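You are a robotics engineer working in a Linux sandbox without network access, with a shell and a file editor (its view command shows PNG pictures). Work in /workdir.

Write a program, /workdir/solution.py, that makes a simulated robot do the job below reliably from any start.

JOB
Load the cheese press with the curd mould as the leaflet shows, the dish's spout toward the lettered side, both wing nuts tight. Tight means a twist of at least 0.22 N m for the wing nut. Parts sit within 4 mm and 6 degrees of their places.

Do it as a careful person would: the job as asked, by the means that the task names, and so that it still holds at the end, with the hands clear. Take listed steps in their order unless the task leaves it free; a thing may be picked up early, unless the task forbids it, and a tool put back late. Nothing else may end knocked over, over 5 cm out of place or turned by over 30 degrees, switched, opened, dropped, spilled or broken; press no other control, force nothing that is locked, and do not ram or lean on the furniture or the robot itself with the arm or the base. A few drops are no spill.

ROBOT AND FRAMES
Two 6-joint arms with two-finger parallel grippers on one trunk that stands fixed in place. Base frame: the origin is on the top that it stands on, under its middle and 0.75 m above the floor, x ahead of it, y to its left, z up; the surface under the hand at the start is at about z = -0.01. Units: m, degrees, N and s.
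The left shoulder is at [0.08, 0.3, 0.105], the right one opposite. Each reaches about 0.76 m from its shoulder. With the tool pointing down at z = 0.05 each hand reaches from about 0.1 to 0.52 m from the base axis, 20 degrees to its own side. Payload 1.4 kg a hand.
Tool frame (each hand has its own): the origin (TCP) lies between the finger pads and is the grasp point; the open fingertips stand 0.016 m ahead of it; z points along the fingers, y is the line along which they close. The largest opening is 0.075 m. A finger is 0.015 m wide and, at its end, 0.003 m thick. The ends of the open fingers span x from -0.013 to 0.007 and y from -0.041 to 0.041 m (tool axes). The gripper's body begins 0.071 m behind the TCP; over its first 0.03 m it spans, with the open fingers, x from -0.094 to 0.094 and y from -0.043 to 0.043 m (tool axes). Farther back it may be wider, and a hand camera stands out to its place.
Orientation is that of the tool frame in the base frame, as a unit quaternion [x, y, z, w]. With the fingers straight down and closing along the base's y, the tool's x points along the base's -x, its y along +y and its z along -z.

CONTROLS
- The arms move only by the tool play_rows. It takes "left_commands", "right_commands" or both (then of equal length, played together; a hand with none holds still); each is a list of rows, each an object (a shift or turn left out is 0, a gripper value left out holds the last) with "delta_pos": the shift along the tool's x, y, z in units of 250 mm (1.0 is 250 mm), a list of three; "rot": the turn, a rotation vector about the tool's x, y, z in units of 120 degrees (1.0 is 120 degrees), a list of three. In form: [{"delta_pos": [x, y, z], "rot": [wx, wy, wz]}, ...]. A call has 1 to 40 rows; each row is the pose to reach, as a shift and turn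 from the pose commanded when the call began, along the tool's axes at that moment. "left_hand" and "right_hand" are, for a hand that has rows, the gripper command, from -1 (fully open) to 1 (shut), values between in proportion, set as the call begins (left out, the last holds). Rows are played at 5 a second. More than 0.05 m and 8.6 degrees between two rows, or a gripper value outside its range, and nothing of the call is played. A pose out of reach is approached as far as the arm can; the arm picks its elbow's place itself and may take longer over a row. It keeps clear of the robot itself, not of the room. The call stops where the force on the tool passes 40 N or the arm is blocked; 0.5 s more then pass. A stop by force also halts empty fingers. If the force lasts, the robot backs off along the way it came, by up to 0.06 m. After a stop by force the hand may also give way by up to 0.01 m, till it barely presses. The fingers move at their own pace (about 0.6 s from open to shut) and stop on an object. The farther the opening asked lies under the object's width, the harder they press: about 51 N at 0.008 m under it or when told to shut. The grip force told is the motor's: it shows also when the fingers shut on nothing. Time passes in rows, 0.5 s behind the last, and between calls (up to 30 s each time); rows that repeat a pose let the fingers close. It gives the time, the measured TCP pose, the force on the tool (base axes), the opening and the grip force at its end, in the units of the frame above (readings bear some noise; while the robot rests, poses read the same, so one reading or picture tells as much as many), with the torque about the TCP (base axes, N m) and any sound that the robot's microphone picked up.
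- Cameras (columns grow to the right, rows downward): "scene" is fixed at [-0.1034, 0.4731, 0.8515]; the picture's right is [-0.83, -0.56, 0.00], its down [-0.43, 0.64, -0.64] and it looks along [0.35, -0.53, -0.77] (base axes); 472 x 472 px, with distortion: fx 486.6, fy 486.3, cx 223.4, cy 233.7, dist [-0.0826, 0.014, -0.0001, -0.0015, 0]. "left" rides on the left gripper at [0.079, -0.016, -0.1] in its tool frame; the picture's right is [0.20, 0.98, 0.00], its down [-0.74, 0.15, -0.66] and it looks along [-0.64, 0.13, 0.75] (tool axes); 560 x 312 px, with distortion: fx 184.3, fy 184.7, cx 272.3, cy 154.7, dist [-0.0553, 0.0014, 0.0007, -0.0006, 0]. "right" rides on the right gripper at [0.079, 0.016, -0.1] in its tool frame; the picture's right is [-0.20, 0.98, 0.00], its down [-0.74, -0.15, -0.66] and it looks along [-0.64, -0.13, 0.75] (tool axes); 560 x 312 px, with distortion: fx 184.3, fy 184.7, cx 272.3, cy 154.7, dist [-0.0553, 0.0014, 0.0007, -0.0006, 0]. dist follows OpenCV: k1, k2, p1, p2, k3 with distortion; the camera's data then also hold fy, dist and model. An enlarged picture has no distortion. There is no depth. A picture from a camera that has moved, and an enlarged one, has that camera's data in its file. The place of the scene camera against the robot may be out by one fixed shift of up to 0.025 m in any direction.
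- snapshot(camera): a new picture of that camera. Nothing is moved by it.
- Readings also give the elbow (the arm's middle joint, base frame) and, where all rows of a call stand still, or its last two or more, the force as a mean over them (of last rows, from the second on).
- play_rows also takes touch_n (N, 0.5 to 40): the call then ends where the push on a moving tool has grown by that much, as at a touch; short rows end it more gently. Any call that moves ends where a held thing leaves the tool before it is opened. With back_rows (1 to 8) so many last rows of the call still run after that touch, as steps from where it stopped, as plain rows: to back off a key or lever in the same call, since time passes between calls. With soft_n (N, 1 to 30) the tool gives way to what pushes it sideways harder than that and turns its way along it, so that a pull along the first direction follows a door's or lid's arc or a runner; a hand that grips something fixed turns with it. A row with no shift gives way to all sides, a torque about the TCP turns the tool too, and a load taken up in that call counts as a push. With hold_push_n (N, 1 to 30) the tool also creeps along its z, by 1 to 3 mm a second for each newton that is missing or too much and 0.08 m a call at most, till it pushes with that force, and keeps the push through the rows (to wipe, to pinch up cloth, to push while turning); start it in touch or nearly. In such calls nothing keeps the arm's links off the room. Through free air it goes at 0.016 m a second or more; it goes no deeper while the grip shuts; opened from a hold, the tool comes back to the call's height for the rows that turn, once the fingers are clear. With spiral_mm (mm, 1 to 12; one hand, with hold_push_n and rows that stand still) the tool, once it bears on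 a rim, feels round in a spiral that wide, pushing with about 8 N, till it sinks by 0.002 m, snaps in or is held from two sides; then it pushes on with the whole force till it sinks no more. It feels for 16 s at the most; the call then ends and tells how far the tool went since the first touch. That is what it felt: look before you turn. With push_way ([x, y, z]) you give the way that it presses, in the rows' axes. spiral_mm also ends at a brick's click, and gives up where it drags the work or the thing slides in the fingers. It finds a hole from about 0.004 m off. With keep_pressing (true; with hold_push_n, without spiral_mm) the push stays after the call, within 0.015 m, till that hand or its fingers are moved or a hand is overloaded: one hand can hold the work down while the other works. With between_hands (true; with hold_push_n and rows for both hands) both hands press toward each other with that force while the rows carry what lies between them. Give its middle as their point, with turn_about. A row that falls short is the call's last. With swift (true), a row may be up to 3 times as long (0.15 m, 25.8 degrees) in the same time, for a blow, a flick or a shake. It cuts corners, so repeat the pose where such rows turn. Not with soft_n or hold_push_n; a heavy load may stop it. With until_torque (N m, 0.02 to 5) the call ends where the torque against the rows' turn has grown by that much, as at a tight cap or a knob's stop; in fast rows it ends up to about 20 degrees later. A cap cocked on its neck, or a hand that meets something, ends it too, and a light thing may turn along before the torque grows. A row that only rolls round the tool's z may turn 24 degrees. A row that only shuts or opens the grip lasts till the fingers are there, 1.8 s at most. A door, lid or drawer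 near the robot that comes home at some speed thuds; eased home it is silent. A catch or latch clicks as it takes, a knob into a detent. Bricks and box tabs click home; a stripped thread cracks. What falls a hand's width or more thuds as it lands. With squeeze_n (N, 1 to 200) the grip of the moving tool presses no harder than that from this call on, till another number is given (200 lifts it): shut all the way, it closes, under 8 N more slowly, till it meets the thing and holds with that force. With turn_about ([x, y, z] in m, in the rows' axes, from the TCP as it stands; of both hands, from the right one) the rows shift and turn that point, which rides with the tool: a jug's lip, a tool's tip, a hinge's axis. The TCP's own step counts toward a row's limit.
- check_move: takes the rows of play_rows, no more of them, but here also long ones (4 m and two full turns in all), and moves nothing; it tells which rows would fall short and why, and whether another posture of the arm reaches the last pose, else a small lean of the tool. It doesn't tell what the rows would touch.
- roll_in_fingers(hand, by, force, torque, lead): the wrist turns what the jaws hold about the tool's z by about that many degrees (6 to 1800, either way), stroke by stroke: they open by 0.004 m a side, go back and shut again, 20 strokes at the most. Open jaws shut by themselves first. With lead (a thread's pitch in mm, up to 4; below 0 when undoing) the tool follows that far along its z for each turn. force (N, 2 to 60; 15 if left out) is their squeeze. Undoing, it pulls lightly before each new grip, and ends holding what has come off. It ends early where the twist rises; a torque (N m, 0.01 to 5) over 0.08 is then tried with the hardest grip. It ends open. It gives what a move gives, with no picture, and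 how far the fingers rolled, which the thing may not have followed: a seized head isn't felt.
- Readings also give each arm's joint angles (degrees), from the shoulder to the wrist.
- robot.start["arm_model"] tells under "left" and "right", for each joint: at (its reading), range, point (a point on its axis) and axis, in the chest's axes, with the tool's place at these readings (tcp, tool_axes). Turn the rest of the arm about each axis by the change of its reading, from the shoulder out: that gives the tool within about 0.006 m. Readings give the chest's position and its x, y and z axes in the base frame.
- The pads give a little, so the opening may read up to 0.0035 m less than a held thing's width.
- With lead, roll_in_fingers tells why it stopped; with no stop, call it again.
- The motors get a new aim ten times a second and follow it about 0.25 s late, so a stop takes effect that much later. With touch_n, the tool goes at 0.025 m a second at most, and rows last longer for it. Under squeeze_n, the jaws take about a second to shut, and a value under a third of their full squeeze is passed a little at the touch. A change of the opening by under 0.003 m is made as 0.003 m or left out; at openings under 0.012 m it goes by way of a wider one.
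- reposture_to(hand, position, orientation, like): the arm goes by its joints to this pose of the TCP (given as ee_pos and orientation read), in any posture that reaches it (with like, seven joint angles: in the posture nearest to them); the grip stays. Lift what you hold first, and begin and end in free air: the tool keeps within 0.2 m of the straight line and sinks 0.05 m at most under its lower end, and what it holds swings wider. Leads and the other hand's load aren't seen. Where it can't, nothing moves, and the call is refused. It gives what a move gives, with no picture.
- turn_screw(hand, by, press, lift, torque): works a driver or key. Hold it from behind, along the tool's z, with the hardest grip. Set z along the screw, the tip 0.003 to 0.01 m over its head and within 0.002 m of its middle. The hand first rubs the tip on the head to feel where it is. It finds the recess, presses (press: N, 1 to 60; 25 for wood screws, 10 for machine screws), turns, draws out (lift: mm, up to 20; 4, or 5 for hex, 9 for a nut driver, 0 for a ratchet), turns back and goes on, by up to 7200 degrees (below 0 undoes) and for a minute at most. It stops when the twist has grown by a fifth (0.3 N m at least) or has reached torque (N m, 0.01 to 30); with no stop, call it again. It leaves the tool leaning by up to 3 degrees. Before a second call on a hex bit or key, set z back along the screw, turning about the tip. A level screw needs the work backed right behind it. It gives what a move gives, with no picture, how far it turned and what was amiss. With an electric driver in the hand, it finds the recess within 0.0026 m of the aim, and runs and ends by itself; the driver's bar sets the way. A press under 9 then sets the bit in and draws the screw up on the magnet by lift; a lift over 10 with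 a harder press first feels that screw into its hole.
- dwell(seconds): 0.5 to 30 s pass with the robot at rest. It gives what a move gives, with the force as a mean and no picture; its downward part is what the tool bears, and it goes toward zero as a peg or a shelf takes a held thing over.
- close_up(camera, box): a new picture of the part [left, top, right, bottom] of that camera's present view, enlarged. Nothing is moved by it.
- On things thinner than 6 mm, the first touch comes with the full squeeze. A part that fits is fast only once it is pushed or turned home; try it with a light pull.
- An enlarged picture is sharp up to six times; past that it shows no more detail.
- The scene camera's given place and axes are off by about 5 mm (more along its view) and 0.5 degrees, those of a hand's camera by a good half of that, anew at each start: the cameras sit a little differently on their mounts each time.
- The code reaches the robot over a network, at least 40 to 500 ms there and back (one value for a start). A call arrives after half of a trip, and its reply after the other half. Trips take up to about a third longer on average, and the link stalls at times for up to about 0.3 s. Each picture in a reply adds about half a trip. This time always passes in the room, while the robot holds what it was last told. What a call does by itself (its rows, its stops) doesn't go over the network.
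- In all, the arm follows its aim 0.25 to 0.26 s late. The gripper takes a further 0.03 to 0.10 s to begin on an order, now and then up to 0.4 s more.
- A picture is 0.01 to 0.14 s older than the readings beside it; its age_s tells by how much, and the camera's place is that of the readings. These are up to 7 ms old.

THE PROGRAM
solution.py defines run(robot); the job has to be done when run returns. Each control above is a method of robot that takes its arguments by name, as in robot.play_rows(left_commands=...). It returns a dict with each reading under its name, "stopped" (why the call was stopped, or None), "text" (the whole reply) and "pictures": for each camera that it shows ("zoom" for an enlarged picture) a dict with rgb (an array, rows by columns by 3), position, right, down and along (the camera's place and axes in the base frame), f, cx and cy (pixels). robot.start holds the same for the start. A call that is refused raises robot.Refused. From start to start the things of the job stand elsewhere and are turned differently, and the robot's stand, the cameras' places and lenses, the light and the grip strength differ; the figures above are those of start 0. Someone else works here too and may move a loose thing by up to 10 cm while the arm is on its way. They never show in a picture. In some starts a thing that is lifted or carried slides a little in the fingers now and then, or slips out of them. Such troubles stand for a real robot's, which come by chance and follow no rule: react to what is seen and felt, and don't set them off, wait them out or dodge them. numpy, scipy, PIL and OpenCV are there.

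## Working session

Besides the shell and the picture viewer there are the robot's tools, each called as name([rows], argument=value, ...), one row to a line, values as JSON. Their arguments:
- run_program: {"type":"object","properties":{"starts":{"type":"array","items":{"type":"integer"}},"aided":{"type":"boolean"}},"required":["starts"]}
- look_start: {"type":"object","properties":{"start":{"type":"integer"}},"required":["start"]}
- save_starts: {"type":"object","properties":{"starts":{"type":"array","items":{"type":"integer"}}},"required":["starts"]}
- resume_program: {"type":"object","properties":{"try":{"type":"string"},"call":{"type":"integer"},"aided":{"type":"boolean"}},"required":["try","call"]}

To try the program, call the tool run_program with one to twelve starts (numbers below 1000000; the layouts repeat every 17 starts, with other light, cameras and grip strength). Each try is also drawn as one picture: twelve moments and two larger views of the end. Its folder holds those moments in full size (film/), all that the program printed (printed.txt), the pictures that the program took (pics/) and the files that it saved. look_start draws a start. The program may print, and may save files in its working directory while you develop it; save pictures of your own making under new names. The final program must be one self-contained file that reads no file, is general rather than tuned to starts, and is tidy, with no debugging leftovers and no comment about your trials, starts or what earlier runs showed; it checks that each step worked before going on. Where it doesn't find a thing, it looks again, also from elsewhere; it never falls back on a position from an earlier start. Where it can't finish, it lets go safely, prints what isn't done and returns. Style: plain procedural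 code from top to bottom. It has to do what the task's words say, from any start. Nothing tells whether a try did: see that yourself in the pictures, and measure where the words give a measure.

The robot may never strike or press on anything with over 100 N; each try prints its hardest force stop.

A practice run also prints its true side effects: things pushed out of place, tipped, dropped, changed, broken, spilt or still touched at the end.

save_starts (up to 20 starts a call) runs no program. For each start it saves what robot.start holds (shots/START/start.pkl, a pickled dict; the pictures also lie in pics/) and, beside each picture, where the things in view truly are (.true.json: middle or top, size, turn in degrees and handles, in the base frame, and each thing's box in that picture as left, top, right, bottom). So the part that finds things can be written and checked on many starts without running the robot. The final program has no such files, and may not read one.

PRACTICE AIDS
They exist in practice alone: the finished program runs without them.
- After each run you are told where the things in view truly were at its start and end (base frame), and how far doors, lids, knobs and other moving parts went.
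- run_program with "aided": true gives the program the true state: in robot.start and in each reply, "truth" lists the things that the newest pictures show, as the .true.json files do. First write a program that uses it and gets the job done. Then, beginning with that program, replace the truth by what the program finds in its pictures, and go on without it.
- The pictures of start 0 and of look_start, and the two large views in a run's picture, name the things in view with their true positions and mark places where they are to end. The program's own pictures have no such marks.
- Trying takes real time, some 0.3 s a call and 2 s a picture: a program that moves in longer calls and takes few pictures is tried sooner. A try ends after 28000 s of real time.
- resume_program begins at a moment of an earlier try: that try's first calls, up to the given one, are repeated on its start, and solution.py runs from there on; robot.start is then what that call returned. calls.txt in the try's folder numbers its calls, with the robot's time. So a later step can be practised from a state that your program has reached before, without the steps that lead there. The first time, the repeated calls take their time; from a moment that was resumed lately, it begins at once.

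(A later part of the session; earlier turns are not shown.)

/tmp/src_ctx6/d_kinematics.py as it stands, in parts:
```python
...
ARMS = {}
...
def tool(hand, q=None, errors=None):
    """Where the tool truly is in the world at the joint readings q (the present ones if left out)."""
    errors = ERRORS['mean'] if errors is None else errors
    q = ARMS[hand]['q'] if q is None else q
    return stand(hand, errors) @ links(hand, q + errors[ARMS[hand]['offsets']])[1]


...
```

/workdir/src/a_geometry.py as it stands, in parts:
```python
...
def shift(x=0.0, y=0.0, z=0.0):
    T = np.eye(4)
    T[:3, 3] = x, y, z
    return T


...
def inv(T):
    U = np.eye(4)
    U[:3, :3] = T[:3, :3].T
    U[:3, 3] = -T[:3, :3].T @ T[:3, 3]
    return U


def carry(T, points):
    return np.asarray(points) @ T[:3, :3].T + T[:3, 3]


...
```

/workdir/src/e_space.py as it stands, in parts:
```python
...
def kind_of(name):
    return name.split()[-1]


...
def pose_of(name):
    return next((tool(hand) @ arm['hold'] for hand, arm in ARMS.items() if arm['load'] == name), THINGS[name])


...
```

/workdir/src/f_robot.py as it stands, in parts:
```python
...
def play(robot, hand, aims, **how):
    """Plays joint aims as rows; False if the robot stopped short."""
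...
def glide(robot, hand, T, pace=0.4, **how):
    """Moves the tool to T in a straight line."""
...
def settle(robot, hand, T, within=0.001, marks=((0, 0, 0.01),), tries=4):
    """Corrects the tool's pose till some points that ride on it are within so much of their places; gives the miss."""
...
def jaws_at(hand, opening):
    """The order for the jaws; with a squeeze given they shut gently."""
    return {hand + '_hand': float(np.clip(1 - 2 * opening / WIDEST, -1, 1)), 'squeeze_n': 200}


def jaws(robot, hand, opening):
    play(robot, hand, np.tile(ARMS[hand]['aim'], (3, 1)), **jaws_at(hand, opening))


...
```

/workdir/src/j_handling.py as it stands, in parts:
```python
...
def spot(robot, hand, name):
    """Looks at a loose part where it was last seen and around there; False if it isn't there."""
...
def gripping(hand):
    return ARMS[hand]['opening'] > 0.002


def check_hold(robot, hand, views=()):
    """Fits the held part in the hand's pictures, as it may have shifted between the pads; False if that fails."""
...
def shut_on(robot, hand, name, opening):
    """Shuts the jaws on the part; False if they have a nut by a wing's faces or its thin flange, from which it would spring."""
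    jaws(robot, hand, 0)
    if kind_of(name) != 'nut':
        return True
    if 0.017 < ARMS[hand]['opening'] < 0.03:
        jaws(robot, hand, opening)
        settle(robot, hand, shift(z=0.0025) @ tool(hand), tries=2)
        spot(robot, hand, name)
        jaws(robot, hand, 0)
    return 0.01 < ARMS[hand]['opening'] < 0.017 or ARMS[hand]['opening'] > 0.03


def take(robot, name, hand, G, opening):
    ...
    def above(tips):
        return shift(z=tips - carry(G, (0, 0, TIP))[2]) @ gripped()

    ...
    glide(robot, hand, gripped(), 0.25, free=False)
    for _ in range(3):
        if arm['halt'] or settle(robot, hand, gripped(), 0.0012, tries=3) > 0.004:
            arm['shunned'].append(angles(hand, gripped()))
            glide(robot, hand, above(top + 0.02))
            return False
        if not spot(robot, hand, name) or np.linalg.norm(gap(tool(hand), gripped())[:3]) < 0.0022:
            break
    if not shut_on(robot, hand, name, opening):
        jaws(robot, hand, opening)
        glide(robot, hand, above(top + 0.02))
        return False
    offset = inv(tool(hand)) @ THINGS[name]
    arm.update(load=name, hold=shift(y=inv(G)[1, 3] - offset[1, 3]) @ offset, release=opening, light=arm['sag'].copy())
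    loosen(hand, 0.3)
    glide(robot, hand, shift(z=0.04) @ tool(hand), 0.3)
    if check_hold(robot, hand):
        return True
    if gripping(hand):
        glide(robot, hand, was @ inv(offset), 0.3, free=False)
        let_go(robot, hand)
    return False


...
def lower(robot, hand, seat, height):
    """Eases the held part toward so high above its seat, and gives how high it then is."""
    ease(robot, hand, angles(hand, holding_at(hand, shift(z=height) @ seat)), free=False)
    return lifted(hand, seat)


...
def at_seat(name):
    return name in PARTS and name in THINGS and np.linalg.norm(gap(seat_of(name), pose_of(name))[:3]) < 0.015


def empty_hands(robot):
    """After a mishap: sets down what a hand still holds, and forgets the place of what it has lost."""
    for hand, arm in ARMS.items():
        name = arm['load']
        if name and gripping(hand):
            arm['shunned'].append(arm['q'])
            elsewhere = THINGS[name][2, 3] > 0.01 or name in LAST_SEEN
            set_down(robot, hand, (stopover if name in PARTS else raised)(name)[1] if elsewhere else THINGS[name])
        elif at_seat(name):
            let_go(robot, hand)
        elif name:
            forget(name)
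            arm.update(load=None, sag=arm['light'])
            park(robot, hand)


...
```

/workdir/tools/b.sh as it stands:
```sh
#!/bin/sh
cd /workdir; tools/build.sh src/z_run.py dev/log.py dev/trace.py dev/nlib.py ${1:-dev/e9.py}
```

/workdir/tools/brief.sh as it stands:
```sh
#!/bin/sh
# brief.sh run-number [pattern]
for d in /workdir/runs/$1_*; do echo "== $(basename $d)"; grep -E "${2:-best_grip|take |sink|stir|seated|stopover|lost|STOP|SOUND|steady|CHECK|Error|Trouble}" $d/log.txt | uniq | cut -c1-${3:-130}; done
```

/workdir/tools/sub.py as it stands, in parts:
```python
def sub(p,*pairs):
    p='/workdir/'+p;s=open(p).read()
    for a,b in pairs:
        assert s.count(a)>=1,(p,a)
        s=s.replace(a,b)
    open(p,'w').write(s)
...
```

View /tmp/a.png

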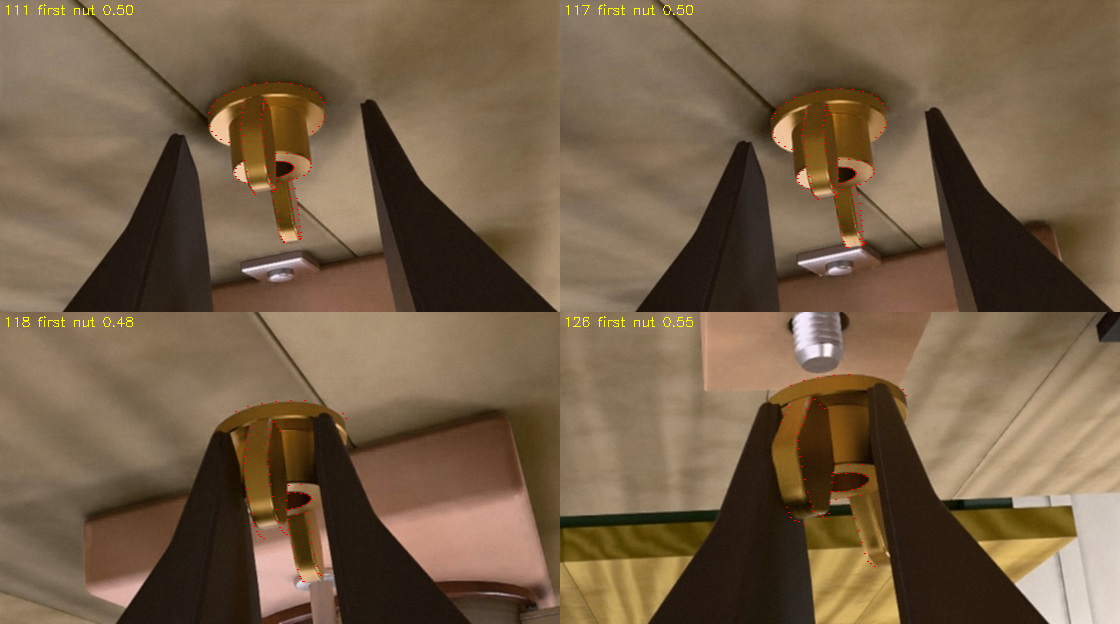

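```bash
cd /workdir && python3 - <<'E'
import sys;sys.path.insert(0,'tools')
from sub import *
sub('src/f_robot.py',("""    play(robot, hand, np.tile(ARMS[hand]['aim'], (3, 1)), **jaws_at(hand, opening))""","""    return play(robot, hand, np.tile(ARMS[hand]['aim'], (3, 1)), **jaws_at(hand, opening))"""))
sub('src/j_handling.py',
("return ARMS[hand]['opening'] > 0.002","return ARMS[hand]['opening'] > 0.0008"),
("""    jaws(robot, hand, 0)
    if kind_of(name) != 'nut':
        return True
    if 0.017 < ARMS[hand]['opening'] < 0.03:
        jaws(robot, hand, opening)
        settle(robot, hand, shift(z=0.0025) @ tool(hand), tries=2)
        spot(robot, hand, name)
        jaws(robot, hand, 0)
    return 0.01 < ARMS[hand]['opening'] < 0.017 or ARMS[hand]['opening'] > 0.03
""","""    shut = jaws(robot, hand, 0)
    if kind_of(name) != 'nut':
        return shut
    if 0.017 < ARMS[hand]['opening'] < 0.03:
        jaws(robot, hand, opening)
        settle(robot, hand, shift(z=0.0025) @ tool(hand), tries=2)
        spot(robot, hand, name)
        shut = jaws(robot, hand, 0)
    return shut and (0.01 < ARMS[hand]['opening'] < 0.017 or ARMS[hand]['opening'] > 0.03)


def precarious(hand):
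    \"\"\"Whether the jaws have a nut's hub at the pads' edge, from where it would creep out.\"\"\"
    arm = ARMS[hand]
    return kind_of(arm['load']) == 'nut' and arm['opening'] < 0.03 and abs(carry(arm['hold'], (0, 0, 0.009))[0]) > 0.0035
"""),
("""    if not shut_on(robot, hand, name, opening):
        jaws(robot, hand, opening)
        glide(robot, hand, above(top + 0.02))
        return False
""","""    if not shut_on(robot, hand, name, opening):
        arm['shunned'].append(arm['q'])
        jaws(robot, hand, opening)
        glide(robot, hand, above(top + 0.02))
        return False
"""),
("""    if check_hold(robot, hand):
        return True
    if gripping(hand):
        glide(robot, hand, was @ inv(offset), 0.3, free=False)
""","""    if check_hold(robot, hand) and not precarious(hand):
        return True
    if gripping(hand):
        glide(robot, hand, was @ inv(offset), 0.3, free=False)
        arm['shunned'].append(arm['q'])
"""),
("""def empty_hands(robot):""",'''def stuck(robot, hand):
    """Whether the held part stays in its seat against a gentle pull."""
    T = pose_of(ARMS[hand]['load'])
    if not at_seat(ARMS[hand]['load']) or lower(robot, hand, T, 0.011) > 0.004:
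        return False
    lower(robot, hand, T, 0)
    return True


def empty_hands(robot):'''),
("        if name and gripping(hand):\n            arm['shunned']","        if name and gripping(hand) and not stuck(robot, hand):\n            arm['shunned']"))
E
tools/b.sh; cat src/g_looking.py; sed -n 90,200p src/e_space.py
```

```text
# ---------------------------------------------------------------- looking

CAMERAS = {}


def fingers(opening):
    """The two fingers' edges and bodies in the tool's frame."""
    edges, lumps = [], []
    for s in (1, -1):
        outer = [(0.007, s * (opening / 2 + y), z) for y, z in
                 ((0.0015, 0.014), (0.0042, -0.003), (0.0087, -0.02), (0.0165, -0.038), (0.0229, -0.054))]
        inner = [(x, s * (opening / 2 + y), z) for x, y, z in
                 ((-0.0035, -0.0006, 0.014), (-0.0202, -0.0004, -0.005), (-0.0379, 0.0008, -0.025))]
        for chain, out in ((outer, (0, s, 0)), (inner, (0, -s, 0))):
            edges += [line(p, q, out, light=1, pitch=0.002) for p, q in zip(chain, chain[1:])]
        edges.append(line((0.0045, s * opening / 2, 0.016), (0.0045, s * (opening / 2 + 0.0015), 0.016), (0, 0, 1), light=1))
        lumps.append(np.array([(x, s * (opening / 2 + y), z) for x, y, z in (
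            (0.0075, -0.001, 0.0168), (0.0075, 0.003, 0.0168), (-0.0045, -0.001, 0.0168), (-0.0045, 0.003, 0.0168),
            (-0.07, -0.001, -0.058), (0.0075, 0.001, -0.06), (0.0075, 0.024, -0.06), (-0.07, 0.01, -0.058))]))
    return shape(edges), shape([], lumps=lumps + [corners((-0.1, 0.007), (-0.065, 0.065), (-0.09, -0.058))])


def learn_cameras(start):
    """Keeps the lenses, and finds from the fingers in its picture how each hand camera sits on its mount."""
    for camera, picture in start['pictures'].items():
        CAMERAS[camera] = make_view(picture)
    for hand, arm in ARMS.items():
        view = dict(CAMERAS[hand], T=inv(links(hand, arm['q'])[1]) @ CAMERAS[hand]['T'])
        seen = refine([view], fingers(arm['opening'])[0], np.eye(4), spread_of(0.003, 0.003, 0.3, 0.3), 0.008)[0]
        arm['mount'] = inv(seen) @ view['T']


def screens(beams):
    """Round solids as things that hide what lies behind them."""
    return [(shape([], [(0, 0, 0, radius, 0, height)]), T) for T, a, _, radius, height in beams if a == 0]


def posed(camera, view=None):
    """The view (the camera's whole one if left out) with its place in the world and what covers it."""
    view = dict(view or CAMERAS[camera], camera=camera)
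    if camera == 'scene':
        return dict(view, T=CAMERAS['scene']['T'], cover=screens(fixtures() + arm_beams('left') + arm_beams('right')))
    T = tool(camera)
    return dict(view, T=T @ ARMS[camera]['mount'], cover=[(fingers(ARMS[camera]['opening'])[1], T)])


def snapshot(robot, camera):
    return posed(camera, make_view(note(robot.snapshot(camera=camera))['pictures'][camera]))


def close_up(robot, camera, points, pad=0.0):
    """An enlarged picture of the points and of what lies within pad of them."""
    view = posed(camera)
    size = np.array(view['lab'].shape[1::-1])
    uv = pixel(view, np.vstack([points + pad * k for k in np.vstack([np.eye(3), -np.eye(3)])]))
    low, high = np.clip(uv.min(0) - 3, 0, size), np.clip(uv.max(0) + 3, 0, size)
    half = size / 2 * np.clip(np.max((high - low) / size), 1 / 6, 1)
    middle = np.clip((low + high) / 2, half, size - half)
    box = [int(round(v)) for v in np.r_[middle - half, middle + half]]
    return posed(camera, make_view(note(robot.close_up(camera=camera, box=box))['pictures']['zoom']))


def hiders(*names):
    """The other things, as they may stand in front of these."""
    return [(SHAPES[kind_of(other)], pose_of(other)) for other in THINGS if other not in names]


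def covered(cover, eye, points):
    return np.any([hidden(body, carry(inv(T), eye), carry(inv(T), points)) for body, T in cover], 0)


def past_hand(hand, view):
    """A hand camera's enlarged view with the fingers and what they hold blanked out, so that their edges don't mislead."""
    view, load = posed(hand, view), ARMS[hand]['load']
    cover = view['cover'] + [(SHAPES[kind_of(name)], pose_of(name)) for name in [load] if name]
    h, w = view['lab'].shape[:2]
    cells = (np.dstack(np.meshgrid(np.arange(1.5, w, 4), np.arange(1.5, h, 4))) - view['centre']) / view['f']
    far = carry(view['T'], np.insert(cells.reshape(-1, 2), 2, 1, axis=1))
    blank = covered(cover, view['T'][:3, 3], far).reshape(cells.shape[:2]).astype(np.float32)
    return dict(view, open=cv2.resize(1 - cv2.dilate(blank, None), (w, h)))


def sway(hand, T):
    """How each of the robot's errors would displace a thing at T in the hand's pictures."""
    here = tool(hand)
    return np.stack([gap(T, here @ inv(tool(hand, errors=ERRORS['mean'] + step)) @ T) / 1e-3
                     for step in 1e-3 * np.eye(21)], 1)


def fullest(views, body, T, others=()):
    return max(views, key=lambda view: len(traced(view, body, T, others)[0]))


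def best_fit(views, body, T, cov, others=(), turned=(0,), guesses=()):
    """The best fit of the body around T; it is searched for first if it may be far off."""
    span, seeds = 2.5 * np.sqrt(max(cov[0, 0], cov[1, 1])), [T, *guesses]
    if span > 0.005 or len(turned) > 1:
        seeds += slide(fullest(views, body, T, others), body, T, span, turned, others, 2 + len(turned) // 10)
    fits = [refine(views, body, seed, cov, np.clip(span, 0.003, 0.008), others, T) for seed in seeds]
    return max(fits, key=lambda fit: fit[1])


def adopt(hand, T, fit, info, slack):
    """Shares the step from T to its fit between the robot's errors and the thing; gives the thing's pose."""
    H, P = sway(hand, T), ERRORS['cov']
    seen = inv(tool(hand)) @ fit
    weight = np.linalg.inv(H @ P @ H.T + slack)
    ERRORS['mean'] = ERRORS['mean'] + P @ H.T @ weight @ gap(T, fit)
    ERRORS['cov'] = P - P @ H.T @ (weight - weight @ np.linalg.solve(weight + info, weight)) @ H @ P
    return tool(hand) @ seen


def seeming(hand, T, slack):
    """How far from T a thing may seem to be, if it may truly be off by slack."""
    H = sway(hand, T)
    return H @ ERRORS['cov'] @ H.T + slack


def look_at(robot, camera, name, pad=0.008):
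    return close_up(robot, camera, skin(kind_of(name), pose_of(name))[:, :3], pad)


def fit_press(views, cov):
    """Fits the press with the round parts in it, and then its own edges alone, which are known more exactly."""
    T, names = THINGS['press'], ['press'] + PLACED[:4]
    loaded, others = joined([(SHAPES[name], inv(T) @ upright(THINGS[name])) for name in names]), hiders(*names)
    ends = [dict(loaded, edges=rod_end(y)) for y in RODS]
    guesses = [seed for end in ends for seed in slide(fullest(views[::-1], end, T, others), end, T, 0.01, others=others, keep=1)]
    turned = (-4, 0, 4) if cov[0, 0] + cov[1, 1] > 0.01 ** 2 else (0,)
    fit, share, info = best_fit(views, loaded, T, cov, others, turned, guesses)
    play = spread_of(0.0007, 0.0007, 0.2, 0.2)
    bare = dict(loaded, edges=SHAPES['press']['edges'])
    fit, _, more = refine(views, bare, fit, np.linalg.inv(np.linalg.inv(cov) + info) + play, 0.0015, others)
    return fit, share, more + info @ np.linalg.inv(np.eye(6) + play @ info)


def sight_press(robot, hand, views=()):
    """Corrects the arm's errors by a look at the press; False if it doesn't show."""
    T, slack = THINGS['press'], spread_of(0.0002, 0.0002, 0.1, 0.05)
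    cov = seeming(hand, T, slack)
    views = [look_at(robot, hand, 'press', 2 * np.sqrt(cov[0, 0] + cov[1, 1])), *views]
    for _ in range(3):
        cov = seeming(hand, T, slack)
        fit, share, info = fit_press([past_hand(hand, view) for view in views], cov)
        if share < 0.3:
            return False
        adopt(hand, T, fit, info, slack)
        if np.linalg.norm(gap(T, fit)[:3]) < 0.006:
            break
        loosen(hand, 0.5)
    return True


def vantage(hand, points, distances, avoid):
    """Joint readings, near the present ones but not near those in avoid, from which the hand's camera sees the points."""
    arm, middle = ARMS[hand], points.mean(0)
    aims = [shift(*(-arm['mount'][:3, 3] - d * unit(np.array([-0.42, 0, 1])))) for d in distances]
    T = shift(*middle) @ turns(2, np.arange(0, 360, 15.0))[:, None, None] @ DOWN \
        @ turns(1, np.arange(-10, 46, 10.0))[:, None] @ np.array(aims)
    q = angles(hand, T.reshape(-1, 4, 4))
    q = q[spare(hand, q) > 4]
    if not len(q):
        return None
    T, obstacles = tool(hand, q), solids(hand)
    room = np.minimum(arm_room(hand, q, obstacles), ball_room(T, finger_balls(WIDEST), obstacles))
    eyes = T @ arm['mount']
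    slope = unit(eyes[:, :3, 3] - middle)[:, 2]
    cost = np.abs(q - arm['q']).max(1) / 150 + 3 * np.linalg.norm(eyes[:, :3, 3] - middle, axis=1) + 2 * (1 - slope)
    cost += 40 * np.maximum(0.045 - room, 0) + sum(2 * np.exp(-(np.abs(q - a).max(1) / 35) ** 2) for a in avoid)
    for k in np.argsort(cost)[:12]:
        if room[k] > 0.025 and route(hand, q[k]) is not None:
            return q[k]
    return None


def go_look(robot, hand, points, distances=(0.2, 0.26, 0.32), avoid=()):
    """Takes the hand to where it sees the points; False if there is no such place."""
    park(robot, other_than(hand))
    q = vantage(hand, points, distances, avoid)
    if q is not None:
        travel(robot, hand, q)
    return q is not None


def resting_place(hand):
    """Joint readings with the arm swung aside, where it hides least of the table from the scene camera."""
    arm = ARMS[hand]
    table = corners(np.arange(0.05, 0.55, 0.025), np.arange(-0.65, 0.66, 0.025), [0.02])
    worth = np.exp(-((table[:, 0] - 0.3) / 0.25) ** 2 - (table[:, 1] / 0.6) ** 2)
    options = [leaned(hand, stand() @ shift(*arm['foot']) @ turn(z=swing * arm['side']) @ shift(reach, 0, 0.23) @ DOWN, room=6)
               for swing in (85, 100, 115, 130) for reach in (0.26, 0.3, 0.34)]
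    return min(options, key=lambda q: worth @ covered(screens(arm_beams(hand, q)), CAMERAS['scene']['T'][:3, 3], table)
               + 0.01 * abs(q[0]))




def finger_balls(opening):
    half = [(0.0005, 0.0015, 0.012, 0.004), (0.002, 0.002, 0.002, 0.005), (-0.009, 0.001, 0.001, 0.005),
            (0.001, 0.003, -0.013, 0.007), (-0.02, 0.002, -0.014, 0.006), (-0.002, 0.006, -0.031, 0.01),
            (-0.033, 0.003, -0.031, 0.008), (-0.006, 0.011, -0.052, 0.014), (-0.05, 0.003, -0.049, 0.01),
            (-0.075, 0.003, -0.058, 0.01)]
    return np.array([(x, s * (opening / 2 + y), z, r) for x, y, z, r in half for s in (1, -1)])


def body_balls(hand):
    eye = ARMS[hand]['mount'][:3, 3]
    return np.array([(x, y, -0.077, 0.014) for x in np.linspace(-0.082, -0.005, 5) for y in (-0.031, -0.01, 0.01, 0.031)]
                    + [(-0.045, 0, z, 0.033) for z in (-0.11, -0.14, -0.17)]
                    + [(x, eye[1] * (x + 0.02) / 0.1, -0.113, 0.012) for x in (-0.005, 0.015, 0.035, 0.055, 0.072)]
                    + [(0.088, eye[1], -0.11, 0.02)])


def skin(kind, T):
    """Points, as balls without a radius, all over a part at pose T."""
    points = []
    for frame, a, b, radius, height in BULK[kind]:
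        plan = np.array([(u, v) for u in np.linspace(-a - radius, a + radius, int((a + radius) / 0.011) + 2)
                         for v in np.linspace(-b - radius, b + radius, int((b + radius) / 0.011) + 2)])
        core = np.clip(plan, (-a, -b), (a, b))
        plan = core + unit(plan - core) * np.minimum(np.linalg.norm(plan - core, axis=1, keepdims=True), radius)
        points += [carry(frame, np.c_[plan, np.full(len(plan), z)]) for z in np.linspace(0, height, int(height / 0.04) + 2)]
    points = carry(T, np.vstack(points))
    return np.c_[points, np.zeros(len(points))]


def ball_room(T, balls, obstacles):
    """For each tool pose T, the least room that the balls riding on it leave."""
    P = balls[:, :3] @ np.swapaxes(T[..., :3, :3], -1, -2) + T[..., None, :3, 3]
    return (distance(P, obstacles) - balls[:, 3]).min(-1)


def arm_room(hand, q, obstacles):
    """For each row of joint readings, the least room around the gripper's body and the arm's links."""
    places = carry(stand(hand), links(hand, q + ERRORS['mean'][ARMS[hand]['offsets']])[0])
    shoulder, elbow, wrist, bend = (places[..., k:k + 1, :] for k in range(4))
    T, balls = tool(hand, q), body_balls(hand)
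    motor = bend + 0.06 * unit(np.cross(T[..., None, :3, 2], np.cross(bend - wrist, wrist - elbow)))
    on_links = np.concatenate([elbow + (wrist - elbow) * np.linspace(0, 1, 6)[:, None], bend, motor], -2)
    P = balls[:, :3] @ np.swapaxes(T[..., :3, :3], -1, -2) + T[..., None, :3, 3]
    upper = elbow - shoulder
    nearest = shoulder + upper * np.clip(np.sum((P - shoulder) * upper, -1) / ARMS[hand]['upper'] ** 2, 0, 1)[..., None]
    own = np.linalg.norm(P - nearest, axis=-1) - balls[:, 3] - 0.052
    return np.min([ball_room(T, balls, obstacles), own.min(-1), distance(on_links, obstacles).min(-1) - 0.038], 0)


def paced(hand, path, pace):
    """The path of joint angles with steps put in, so that none is longer than pace times a plain row."""
    rows = [path[0]]
    for a, b in zip(path, path[1:]):
        T = links(hand, np.linspace(a, b, 5))[1]
        shifts = np.linalg.norm(np.diff(T[:, :3, 3], axis=0), axis=1)
        turned = np.degrees(np.linalg.norm(np.diff(T[:, :3, :3], axis=0), axis=(1, 2))) / np.sqrt(2)
        count = 4 * max(shifts.max() / 0.03, turned.max() / 5.4, np.abs(b - a).max() / 32) / pace
        rows += list(np.linspace(a, b, max(1, int(np.ceil(count))) + 1)[1:])
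    return np.array(rows)


def ways_to(hand, goal):
    """Some paths to the joint readings goal: straight, over the top at several heights, and bowed in or out."""
    def displaced(q, height, outward=0.0):
        T = tool(hand, q)
        way = turn(z=bearing(hand, T[:3, 3]))[:3, 0]
        return leaned(hand, shift(*(outward * way + max(height - T[2, 3], 0) * UP)) @ T)

    start = ARMS[hand]['q']
    ways, up, down = [[start, goal]], [start], [goal]
    for height in np.arange(min(tool(hand, q)[2, 3] for q in (start, goal)) + 0.025, 0.36, 0.025):
        up = up + [displaced(start, height)] * int(height > tool(hand, start)[2, 3])
        down = [displaced(goal, height)] * int(height > tool(hand, goal)[2, 3]) + down
        ways += [up + [goal], [start] + down, up + down]
        for outward in (-0.14, -0.07, 0.07):
            bow = [displaced(up[-1] + (down[0] - up[-1]) * share, height, outward) for share in (0.2, 0.8)]
            ways += [up + bow + down, [start] + bow + [goal], up + bow + [goal], [start] + bow + down]
    return [paced(hand, np.array(way), 0.6) for way in ways if spare(hand, np.array(way)[1:-1]).min(initial=9) > 2]


def route(hand, goal, margin=0.028):
    """The shortest way to the joint readings goal that keeps clear of everything, or None."""
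    arm = ARMS[hand]
    balls, obstacles = finger_balls(arm['opening']), solids(hand, [arm['load']])
    if arm['load']:
        balls = np.vstack([balls, skin(kind_of(arm['load']), arm['hold'])])
    # A loose part may have been put anywhere since it was seen, so the way keeps above them all if it can.
    clutter = [(shift(), 2, 2, 0, max([0] + [height_of(name) for name in PARTS if name not in PLACED + [arm['load']]]))]

    def need(room, slope, most):
        return np.minimum(np.minimum(room[0] + slope, room[-1] + slope[-1] - slope) - 0.002, most)

    best, least = None, 0.5
    for way in sorted(ways_to(hand, goal), key=len):
        T = tool(hand, way)
        room = np.minimum(ball_room(T, balls, obstacles), arm_room(hand, way, obstacles))
        wanted = need(room, 0.002 * np.arange(len(way)), margin)
        height = ball_room(T, balls, clutter)
        gone = np.r_[0, np.cumsum(np.linalg.norm(np.diff(T[:, :2, 3], axis=0), axis=1))]
        short = max(np.max((wanted - room) / np.maximum(wanted, 0.005)), np.max(need(height, 0.6 * gone, 0.015) - height) / 0.2)
        if short < least:
            best, least = way[1:], short
        if short < 0.02:
            break
    return best
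```

run_program(starts=[36,45,51,52,53,54,55,56,57,58,59,60], aided=true)

```text
start 36: the program ran to its end; ended at 1762 s after 633 calls; force stops 0; side effects: none; picture: runs/037_start36/film.png
truly, at the start (base frame, m): whey dish middle [0.216, 0.334, 0.005], turned 38.0 degrees; curd mould middle [0.416, 0.234, 0.035], turned 81.0 degrees; follower plate middle [0.491, -0.1, 0.009], turned 47.0 degrees; pressure block middle [0.347, -0.135, 0.02], turned -6.0 degrees; press bar middle [0.178, -0.189, 0.004], turned -65.0 degrees; wing nut middle [0.286, -0.21, 0.007], turned -45.0 degrees; cheese press leaflet middle [0.605, 0.216, 0.128], turned -78.0 degrees
truly, at the end (base frame, m): whey dish middle [0.296, 0.091, 0.033], turned -84.0 degrees; curd mould middle [0.311, 0.094, 0.066], turned 35.0 degrees; follower plate middle [0.311, 0.093, 0.094], turned 74.0 degrees; pressure block middle [0.312, 0.093, 0.113], turned -9.0 degrees; press bar middle [0.311, 0.094, 0.147], turned -84.0 degrees; wing nut middle [0.301, 0.188, 0.167], turned -1.0 degrees; wing nut middle [0.322, -0.001, 0.168], turned -92.0 degrees

start 45: the program ran to its end; ended at 1704 s after 629 calls; force stops 0; side effects: none; picture: runs/037_start45/film.png
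truly, at the start (base frame, m): whey dish middle [0.296, 0.28, 0.0], turned -126.0 degrees; curd mould middle [0.151, 0.051, 0.03], turned 113.0 degrees; follower plate middle [0.13, -0.117, 0.004], turned -88.0 degrees; pressure block middle [0.332, -0.166, 0.015], turned 48.0 degrees; press bar middle [0.465, -0.113, -0.001], turned 62.0 degrees; wing nut middle [0.208, -0.378, 0.002], turned -30.0 degrees; wing nut middle [0.265, -0.231, 0.002], turned 80.0 degrees; cheese press leaflet middle [0.662, 0.064, 0.123], turned -92.0 degrees
truly, at the end (base frame, m): whey dish middle [0.289, 0.023, 0.028], turned -90.0 degrees; curd mould middle [0.305, 0.022, 0.061], turned 140.0 degrees; follower plate middle [0.304, 0.022, 0.089], turned 162.0 degrees; pressure block middle [0.303, 0.023, 0.108], turned 58.0 degrees; press bar middle [0.303, 0.024, 0.142], turned 90.0 degrees; wing nut middle [0.303, -0.071, 0.163], turned -25.0 degrees; wing nut middle [0.304, 0.119, 0.163], turned -176.0 degrees

start 51: the program ran to its end; ended at 1513 s after 570 calls; force stops 0; side effects: none; picture: runs/037_start51/film.png
truly, at the start (base frame, m): whey dish middle [0.312, 0.274, 0.0], turned -94.0 degrees; curd mould middle [0.341, 0.089, 0.03], turned -20.0 degrees; follower plate middle [0.294, -0.221, 0.004], turned -179.0 degrees; pressure block middle [0.182, -0.227, 0.015], turned 88.0 degrees; press bar middle [0.294, -0.397, -0.001], turned -66.0 degrees; wing nut middle [0.372, -0.166, 0.002], turned 91.0 degrees; wing nut middle [0.414, -0.288, 0.002], turned 56.0 degrees; cheese press leaflet middle [0.563, -0.078, 0.123], turned -85.0 degrees
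truly, at the end (base frame, m): whey dish middle [0.207, 0.01, 0.028], turned -90.0 degrees; curd mould middle [0.221, 0.01, 0.061], turned -102.0 degrees; follower plate middle [0.221, 0.01, 0.089], turned 159.0 degrees; pressure block middle [0.221, 0.011, 0.108], turned -71.0 degrees; press bar middle [0.22, 0.01, 0.142], turned 91.0 degrees; wing nut middle [0.222, -0.085, 0.163], turned -91.0 degrees; wing nut middle [0.22, 0.105, 0.163], turned 164.0 degrees

start 52: the program ran to its end; ended at 1791 s after 665 calls; force stops 0; side effects: none; picture: runs/037_start52/film.png
truly, at the start (base frame, m): whey dish middle [0.192, 0.458, 0.009], turned 132.0 degrees; curd mould middle [0.208, 0.275, 0.039], turned 108.0 degrees; follower plate middle [0.412, 0.059, 0.013], turned 13.0 degrees; pressure block middle [0.138, -0.126, 0.024], turned -136.0 degrees; press bar middle [0.431, -0.197, 0.008], turned 6.0 degrees; wing nut middle [0.443, 0.232, 0.011], turned -82.0 degrees; wing nut middle [0.606, -0.011, 0.011], turned -149.0 degrees; cheese press leaflet middle [0.653, 0.266, 0.132], turned -97.0 degrees
truly, at the end (base frame, m): whey dish middle [0.315, 0.252, 0.037], turned -93.0 degrees; curd mould middle [0.329, 0.252, 0.07], turned 4.0 degrees; follower plate middle [0.33, 0.251, 0.098], turned 29.0 degrees; pressure block middle [0.331, 0.25, 0.117], turned -68.0 degrees; press bar middle [0.33, 0.251, 0.151], turned -95.0 degrees; wing nut middle [0.337, 0.345, 0.171], turned -30.0 degrees; wing nut middle [0.322, 0.156, 0.172], turned 61.0 degrees

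start 53: the program ran to its end; ended at 1812 s after 623 calls; force stops 0; side effects: none; picture: runs/037_start53/film.png
truly, at the start (base frame, m): whey dish middle [0.216, 0.334, 0.005], turned 38.0 degrees; curd mould middle [0.416, 0.234, 0.035], turned 81.0 degrees; follower plate middle [0.491, -0.1, 0.009], turned 47.0 degrees; pressure block middle [0.347, -0.135, 0.02], turned -6.0 degrees; press bar middle [0.178, -0.189, 0.004], turned -65.0 degrees; wing nut middle [0.212, 0.042, 0.007], turned -51.0 degrees; wing nut middle [0.286, -0.21, 0.007], turned -45.0 degrees; cheese press leaflet middle [0.605, 0.216, 0.128], turned -78.0 degrees
truly, at the end (base frame, m): whey dish middle [0.297, 0.091, 0.033], turned -83.0 degrees; curd mould middle [0.31, 0.093, 0.066], turned 37.0 degrees; follower plate middle [0.311, 0.093, 0.094], turned 43.0 degrees; pressure block middle [0.312, 0.094, 0.113], turned -8.0 degrees; press bar middle [0.312, 0.093, 0.147], turned -84.0 degrees; wing nut middle [0.301, 0.188, 0.167], turned -2.0 degrees; wing nut middle [0.322, -0.001, 0.168], turned -102.0 degrees

start 54: the program ran to its end; ended at 1564 s after 614 calls; force stops 0; side effects: none; picture: runs/037_start54/film.png
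truly, at the start (base frame, m): whey dish middle [0.345, 0.063, 0.008], turned -79.0 degrees; curd mould middle [0.397, -0.259, 0.038], turned -1.0 degrees; follower plate middle [0.423, -0.554, 0.012], turned -107.0 degrees; pressure block middle [0.381, -0.451, 0.023], turned 60.0 degrees; press bar middle [0.029, -0.546, 0.007], turned -89.0 degrees; wing nut middle [0.367, -0.7, 0.01], turned 50.0 degrees; wing nut middle [0.182, -0.682, 0.01], turned 103.0 degrees
truly, at the end (base frame, m): whey dish middle [0.255, -0.287, 0.036], turned -89.0 degrees; curd mould middle [0.269, -0.287, 0.069], turned 58.0 degrees; follower plate middle [0.269, -0.287, 0.097], turned -25.0 degrees; pressure block middle [0.269, -0.288, 0.116], turned 142.0 degrees; press bar middle [0.269, -0.287, 0.15], turned 90.0 degrees; wing nut middle [0.27, -0.382, 0.171], turned -23.0 degrees; wing nut middle [0.269, -0.192, 0.171], turned -26.0 degrees

start 55: the program ran to its end; ended at 1520 s after 574 calls; force stops 0; side effects: none; picture: runs/037_start55/film.png
truly, at the start (base frame, m): whey dish middle [0.278, 0.055, 0.007], turned -131.0 degrees; curd mould middle [0.167, -0.159, 0.037], turned -108.0 degrees; follower plate middle [0.471, -0.394, 0.011], turned 101.0 degrees; pressure block middle [0.163, -0.571, 0.022], turned 123.0 degrees; press bar middle [0.224, -0.468, 0.006], turned -5.0 degrees; wing nut middle [0.429, -0.191, 0.009], turned 112.0 degrees; wing nut middle [0.434, -0.576, 0.009], turned 146.0 degrees
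truly, at the end (base frame, m): whey dish middle [0.313, -0.253, 0.035], turned -84.0 degrees; curd mould middle [0.328, -0.252, 0.068], turned -142.0 degrees; follower plate middle [0.328, -0.252, 0.096], turned 86.0 degrees; pressure block middle [0.328, -0.253, 0.115], turned -150.0 degrees; press bar middle [0.327, -0.251, 0.149], turned -84.0 degrees; wing nut middle [0.317, -0.157, 0.17], turned 144.0 degrees; wing nut middle [0.338, -0.346, 0.17], turned -21.0 degrees

start 56: the program ran to its end; ended at 1402 s after 578 calls; force stops 0; side effects: none; picture: runs/037_start56/film.png
truly, at the start (base frame, m): whey dish middle [0.176, 0.524, 0.005], turned 10.0 degrees; curd mould middle [0.41, 0.303, 0.035], turned 160.0 degrees; follower plate middle [0.041, 0.109, 0.009], turned 34.0 degrees; pressure block middle [0.203, 0.071, 0.02], turned -91.0 degrees; press bar middle [0.337, -0.072, 0.004], turned 55.0 degrees; wing nut middle [0.145, 0.236, 0.006], turned -63.0 degrees; wing nut middle [0.348, 0.134, 0.006], turned 21.0 degrees; cheese press leaflet middle [0.611, 0.364, 0.127], turned -90.0 degrees
truly, at the end (base frame, m): whey dish middle [0.263, 0.309, 0.033], turned -96.0 degrees; curd mould middle [0.279, 0.308, 0.066], turned -127.0 degrees; follower plate middle [0.278, 0.308, 0.094], turned 68.0 degrees; pressure block middle [0.278, 0.308, 0.113], turned -16.0 degrees; press bar middle [0.278, 0.308, 0.146], turned -97.0 degrees; wing nut middle [0.29, 0.403, 0.167], turned 172.0 degrees; wing nut middle [0.267, 0.214, 0.167], turned 140.0 degrees; tine block middle [0.243, -0.906, 0.01], turned -97.0 degrees

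start 57: the program ran to its end; ended at 1863 s after 606 calls; force stops 0; side effects: none; picture: runs/037_start57/film.png
truly, at the start (base frame, m): whey dish middle [0.147, -0.069, 0.007], turned -71.0 degrees; curd mould middle [0.38, 0.159, 0.037], turned 143.0 degrees; follower plate middle [0.306, -0.33, 0.011], turned -6.0 degrees; pressure block middle [0.411, -0.24, 0.022], turned -104.0 degrees; press bar middle [0.115, -0.509, 0.006], turned 43.0 degrees; wing nut middle [0.429, -0.129, 0.009], turned -135.0 degrees; wing nut middle [0.155, -0.194, 0.009], turned -38.0 degrees; cheese press leaflet middle [0.643, -0.129, 0.13], turned -103.0 degrees
truly, at the end (base frame, m): whey dish middle [0.285, -0.109, 0.035], turned -94.0 degrees; curd mould middle [0.3, -0.11, 0.068], turned 131.0 degrees; follower plate middle [0.301, -0.111, 0.096], turned 39.0 degrees; pressure block middle [0.302, -0.111, 0.115], turned -91.0 degrees; press bar middle [0.301, -0.111, 0.149], turned -95.0 degrees; wing nut middle [0.295, -0.205, 0.17], turned 24.0 degrees; wing nut middle [0.309, -0.016, 0.17], turned 179.0 degrees

start 58: the program ran to its end; ended at 1770 s after 608 calls; force stops 0; side effects: none; picture: runs/037_start58/film.png
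truly, at the start (base frame, m): whey dish middle [0.169, 0.162, 0.003], turned 117.0 degrees; curd mould middle [0.147, -0.024, 0.033], turned -171.0 degrees; follower plate middle [0.427, -0.233, 0.007], turned 83.0 degrees; pressure block middle [0.141, -0.406, 0.018], turned 8.0 degrees; press bar middle [0.517, -0.414, 0.002], turned 166.0 degrees; wing nut middle [0.106, -0.16, 0.005], turned -55.0 degrees; wing nut middle [0.174, -0.18, 0.005], turned -103.0 degrees; cheese press leaflet middle [0.629, -0.056, 0.126], turned -85.0 degrees
truly, at the end (base frame, m): whey dish middle [0.295, -0.095, 0.031], turned -87.0 degrees; curd mould middle [0.309, -0.093, 0.064], turned -160.0 degrees; follower plate middle [0.309, -0.094, 0.092], turned 85.0 degrees; pressure block middle [0.309, -0.094, 0.111], turned 150.0 degrees; press bar middle [0.308, -0.095, 0.145], turned -87.0 degrees; wing nut middle [0.313, -0.188, 0.166], turned 124.0 degrees; wing nut middle [0.304, 0.001, 0.166], turned 92.0 degrees

start 59: the program ran to its end; ended at 1549 s after 580 calls; force stops 0; side effects: none; picture: runs/037_start59/film.png
truly, at the start (base frame, m): whey dish middle [0.238, 0.382, 0.007], turned 161.0 degrees; curd mould middle [0.437, 0.265, 0.037], turned -158.0 degrees; follower plate middle [0.23, -0.205, 0.011], turned -38.0 degrees; pressure block middle [0.217, -0.102, 0.022], turned -134.0 degrees; press bar middle [0.425, -0.319, 0.006], turned 77.0 degrees; wing nut middle [0.19, -0.002, 0.008], turned -180.0 degrees; wing nut middle [0.303, -0.308, 0.008], turned -160.0 degrees; cheese press leaflet middle [0.661, 0.024, 0.129], turned -96.0 degrees
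truly, at the end (base frame, m): whey dish middle [0.287, 0.079, 0.035], turned -91.0 degrees; curd mould middle [0.303, 0.08, 0.068], turned 150.0 degrees; follower plate middle [0.302, 0.08, 0.095], turned -88.0 degrees; pressure block middle [0.301, 0.08, 0.114], turned -86.0 degrees; press bar middle [0.301, 0.08, 0.148], turned 88.0 degrees; wing nut middle [0.304, 0.174, 0.169], turned -86.0 degrees; wing nut middle [0.299, -0.016, 0.169], turned 50.0 degrees

start 60: the program ran to its end; ended at 1688 s after 599 calls; force stops 1, the hardest at 40 N; side effects: none; picture: runs/037_start60/film.png
truly, at the start (base frame, m): whey dish middle [0.268, 0.385, 0.007], turned -104.0 degrees; curd mould middle [0.404, 0.231, 0.037], turned -8.0 degrees; follower plate middle [0.158, 0.162, 0.011], turned -61.0 degrees; pressure block middle [0.452, -0.141, 0.022], turned -19.0 degrees; press bar middle [0.398, -0.293, 0.006], turned -138.0 degrees; wing nut middle [0.32, -0.112, 0.008], turned 109.0 degrees; wing nut middle [0.137, -0.003, 0.008], turned 156.0 degrees; cheese press leaflet middle [0.602, 0.217, 0.129], turned -76.0 degrees
truly, at the end (base frame, m): whey dish middle [0.28, 0.112, 0.035], turned -84.0 degrees; curd mould middle [0.294, 0.114, 0.068], turned -111.0 degrees; follower plate middle [0.294, 0.114, 0.096], turned 57.0 degrees; pressure block middle [0.295, 0.115, 0.115], turned -42.0 degrees; press bar middle [0.294, 0.115, 0.149], turned -84.0 degrees; wing nut middle [0.285, 0.208, 0.169], turned -70.0 degrees; wing nut middle [0.305, 0.019, 0.169], turned -139.0 degrees
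```

```bash
cd /workdir; tools/brief.sh 037 "TROUBLE|STOP|SOUND|ALL DONE|Error|take .* False|shut_on|sink False|shift_bar" 120; for d in runs/037_*; do echo $(basename $d) $(grep " nip " $d/log.txt | awk '{print $NF}' | tail -8); done | cut -c1-200; grep " nip " runs/037_start60/log.txt
```

```text
== 037_start36
[ 311.6]  take follower False
[ 692.4]  sink False lifted 27.1 of 27
[ 709.0]  shift_bar True [ -1.1   1.9 174.3] y0.2 t0.2 [('press bar', [0.31, 0.096, 0.18], -83.0)]
[1604.3]   note STOP stopped in row 11 (right hand): the torque grew by the amount asked; the commanded pose is now the 
[1750.2] tighten ALL DONE
== 037_start45
[  64.0]  take dish False
[ 699.9] TROUBLE the first nut cannot be brought over its place
[1590.5]   note STOP stopped in row 12 (right hand): the torque grew by the amount asked; the commanded pose is now the 
[1692.1] tighten ALL DONE
== 037_start51
[ 548.0]  sink False lifted 30.9 of 27
[ 564.8]  shift_bar True [ -0.7  -1.4 174.8] y-179.8 t0.1 [('press bar', [0.219, 0.009, 0.175], 91.0)]
[1369.8]   note STOP stopped in row 14 (right hand): the torque grew by the amount asked; the commanded pose is now the 
[1502.5] tighten ALL DONE
== 037_start52
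[1271.4]   shut_on False
[1274.7]  take second nut False
[1285.2]  take second nut False
[1779.3] tighten ALL DONE
== 037_start53
[  53.1]  take dish False
[1676.4]   note STOP stopped in row 14 (right hand): the torque grew by the amount asked; the commanded pose is now the 
[1802.8] tighten ALL DONE
== 037_start54
[  62.4]  take dish False
[ 181.6]    note STOP stopped in row 7 (right hand): the held thing left the tool; the commanded pose is now the measure
[ 183.1] TROUBLE the mould has slipped out
[1464.7]   note STOP stopped in row 16 (right hand): the torque grew by the amount asked; the commanded pose is now the 
[1547.1] tighten ALL DONE
== 037_start55
[1390.6]   note STOP stopped in row 22 (right hand): the torque grew by the amount asked; the commanded pose is now the 
[1509.1] tighten ALL DONE
== 037_start56
[ 104.7]  take dish False
[1311.4]   note STOP stopped in row 20 (left hand): the torque grew by the amount asked; the commanded pose is now the m
[1391.1] tighten ALL DONE
== 037_start57
[1702.4]   note STOP stopped in row 18 (right hand): the torque grew by the amount asked; the commanded pose is now the 
[1848.0] tighten ALL DONE
== 037_start58
[ 669.6]  sink False lifted 29.0 of 27
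[ 687.4]  shift_bar True [ -0.6  -0.1 174.6] y-179.9 t0.1 [('press bar', [0.308, -0.094, 0.177], -87.0)]
[1660.2]   note STOP stopped in row 14 (right hand): the torque grew by the amount asked; the commanded pose is now the 
[1754.5] tighten ALL DONE
== 037_start59
[1413.4]   note STOP stopped in row 16 (right hand): the torque grew by the amount asked; the commanded pose is now the 
[1532.4] tighten ALL DONE
== 037_start60
[1443.1]   note STOP stopped in row 7 (left hand): the force on the tool passed its limit at 40 N (the readings are from
[1547.3]   note STOP stopped in row 14 (left hand): the torque grew by the amount asked; the commanded pose is now the m
[1674.1] tighten ALL DONE
037_start36 0.69 0.51 0.74
037_start45 0.66 0.55 0.53
037_start51 0.72 0.52 0.81
037_start52 0.52 0.46 0.53
037_start53 0.55 0.52 0.62
037_start54 0.55 0.55 0.63
037_start55 0.54 0.54 0.52
037_start56 0.51 0.55 0.48
037_start57 0.54 0.52 0.60
037_start58 0.54 0.48 0.65
037_start59 0.51 0.52 0.54
037_start60 0.54 0.57 0.53
[1576.4]  nip first nut 0.54
[1625.5]  nip second nut 0.57
[1674.1]  nip first nut 0.53
```

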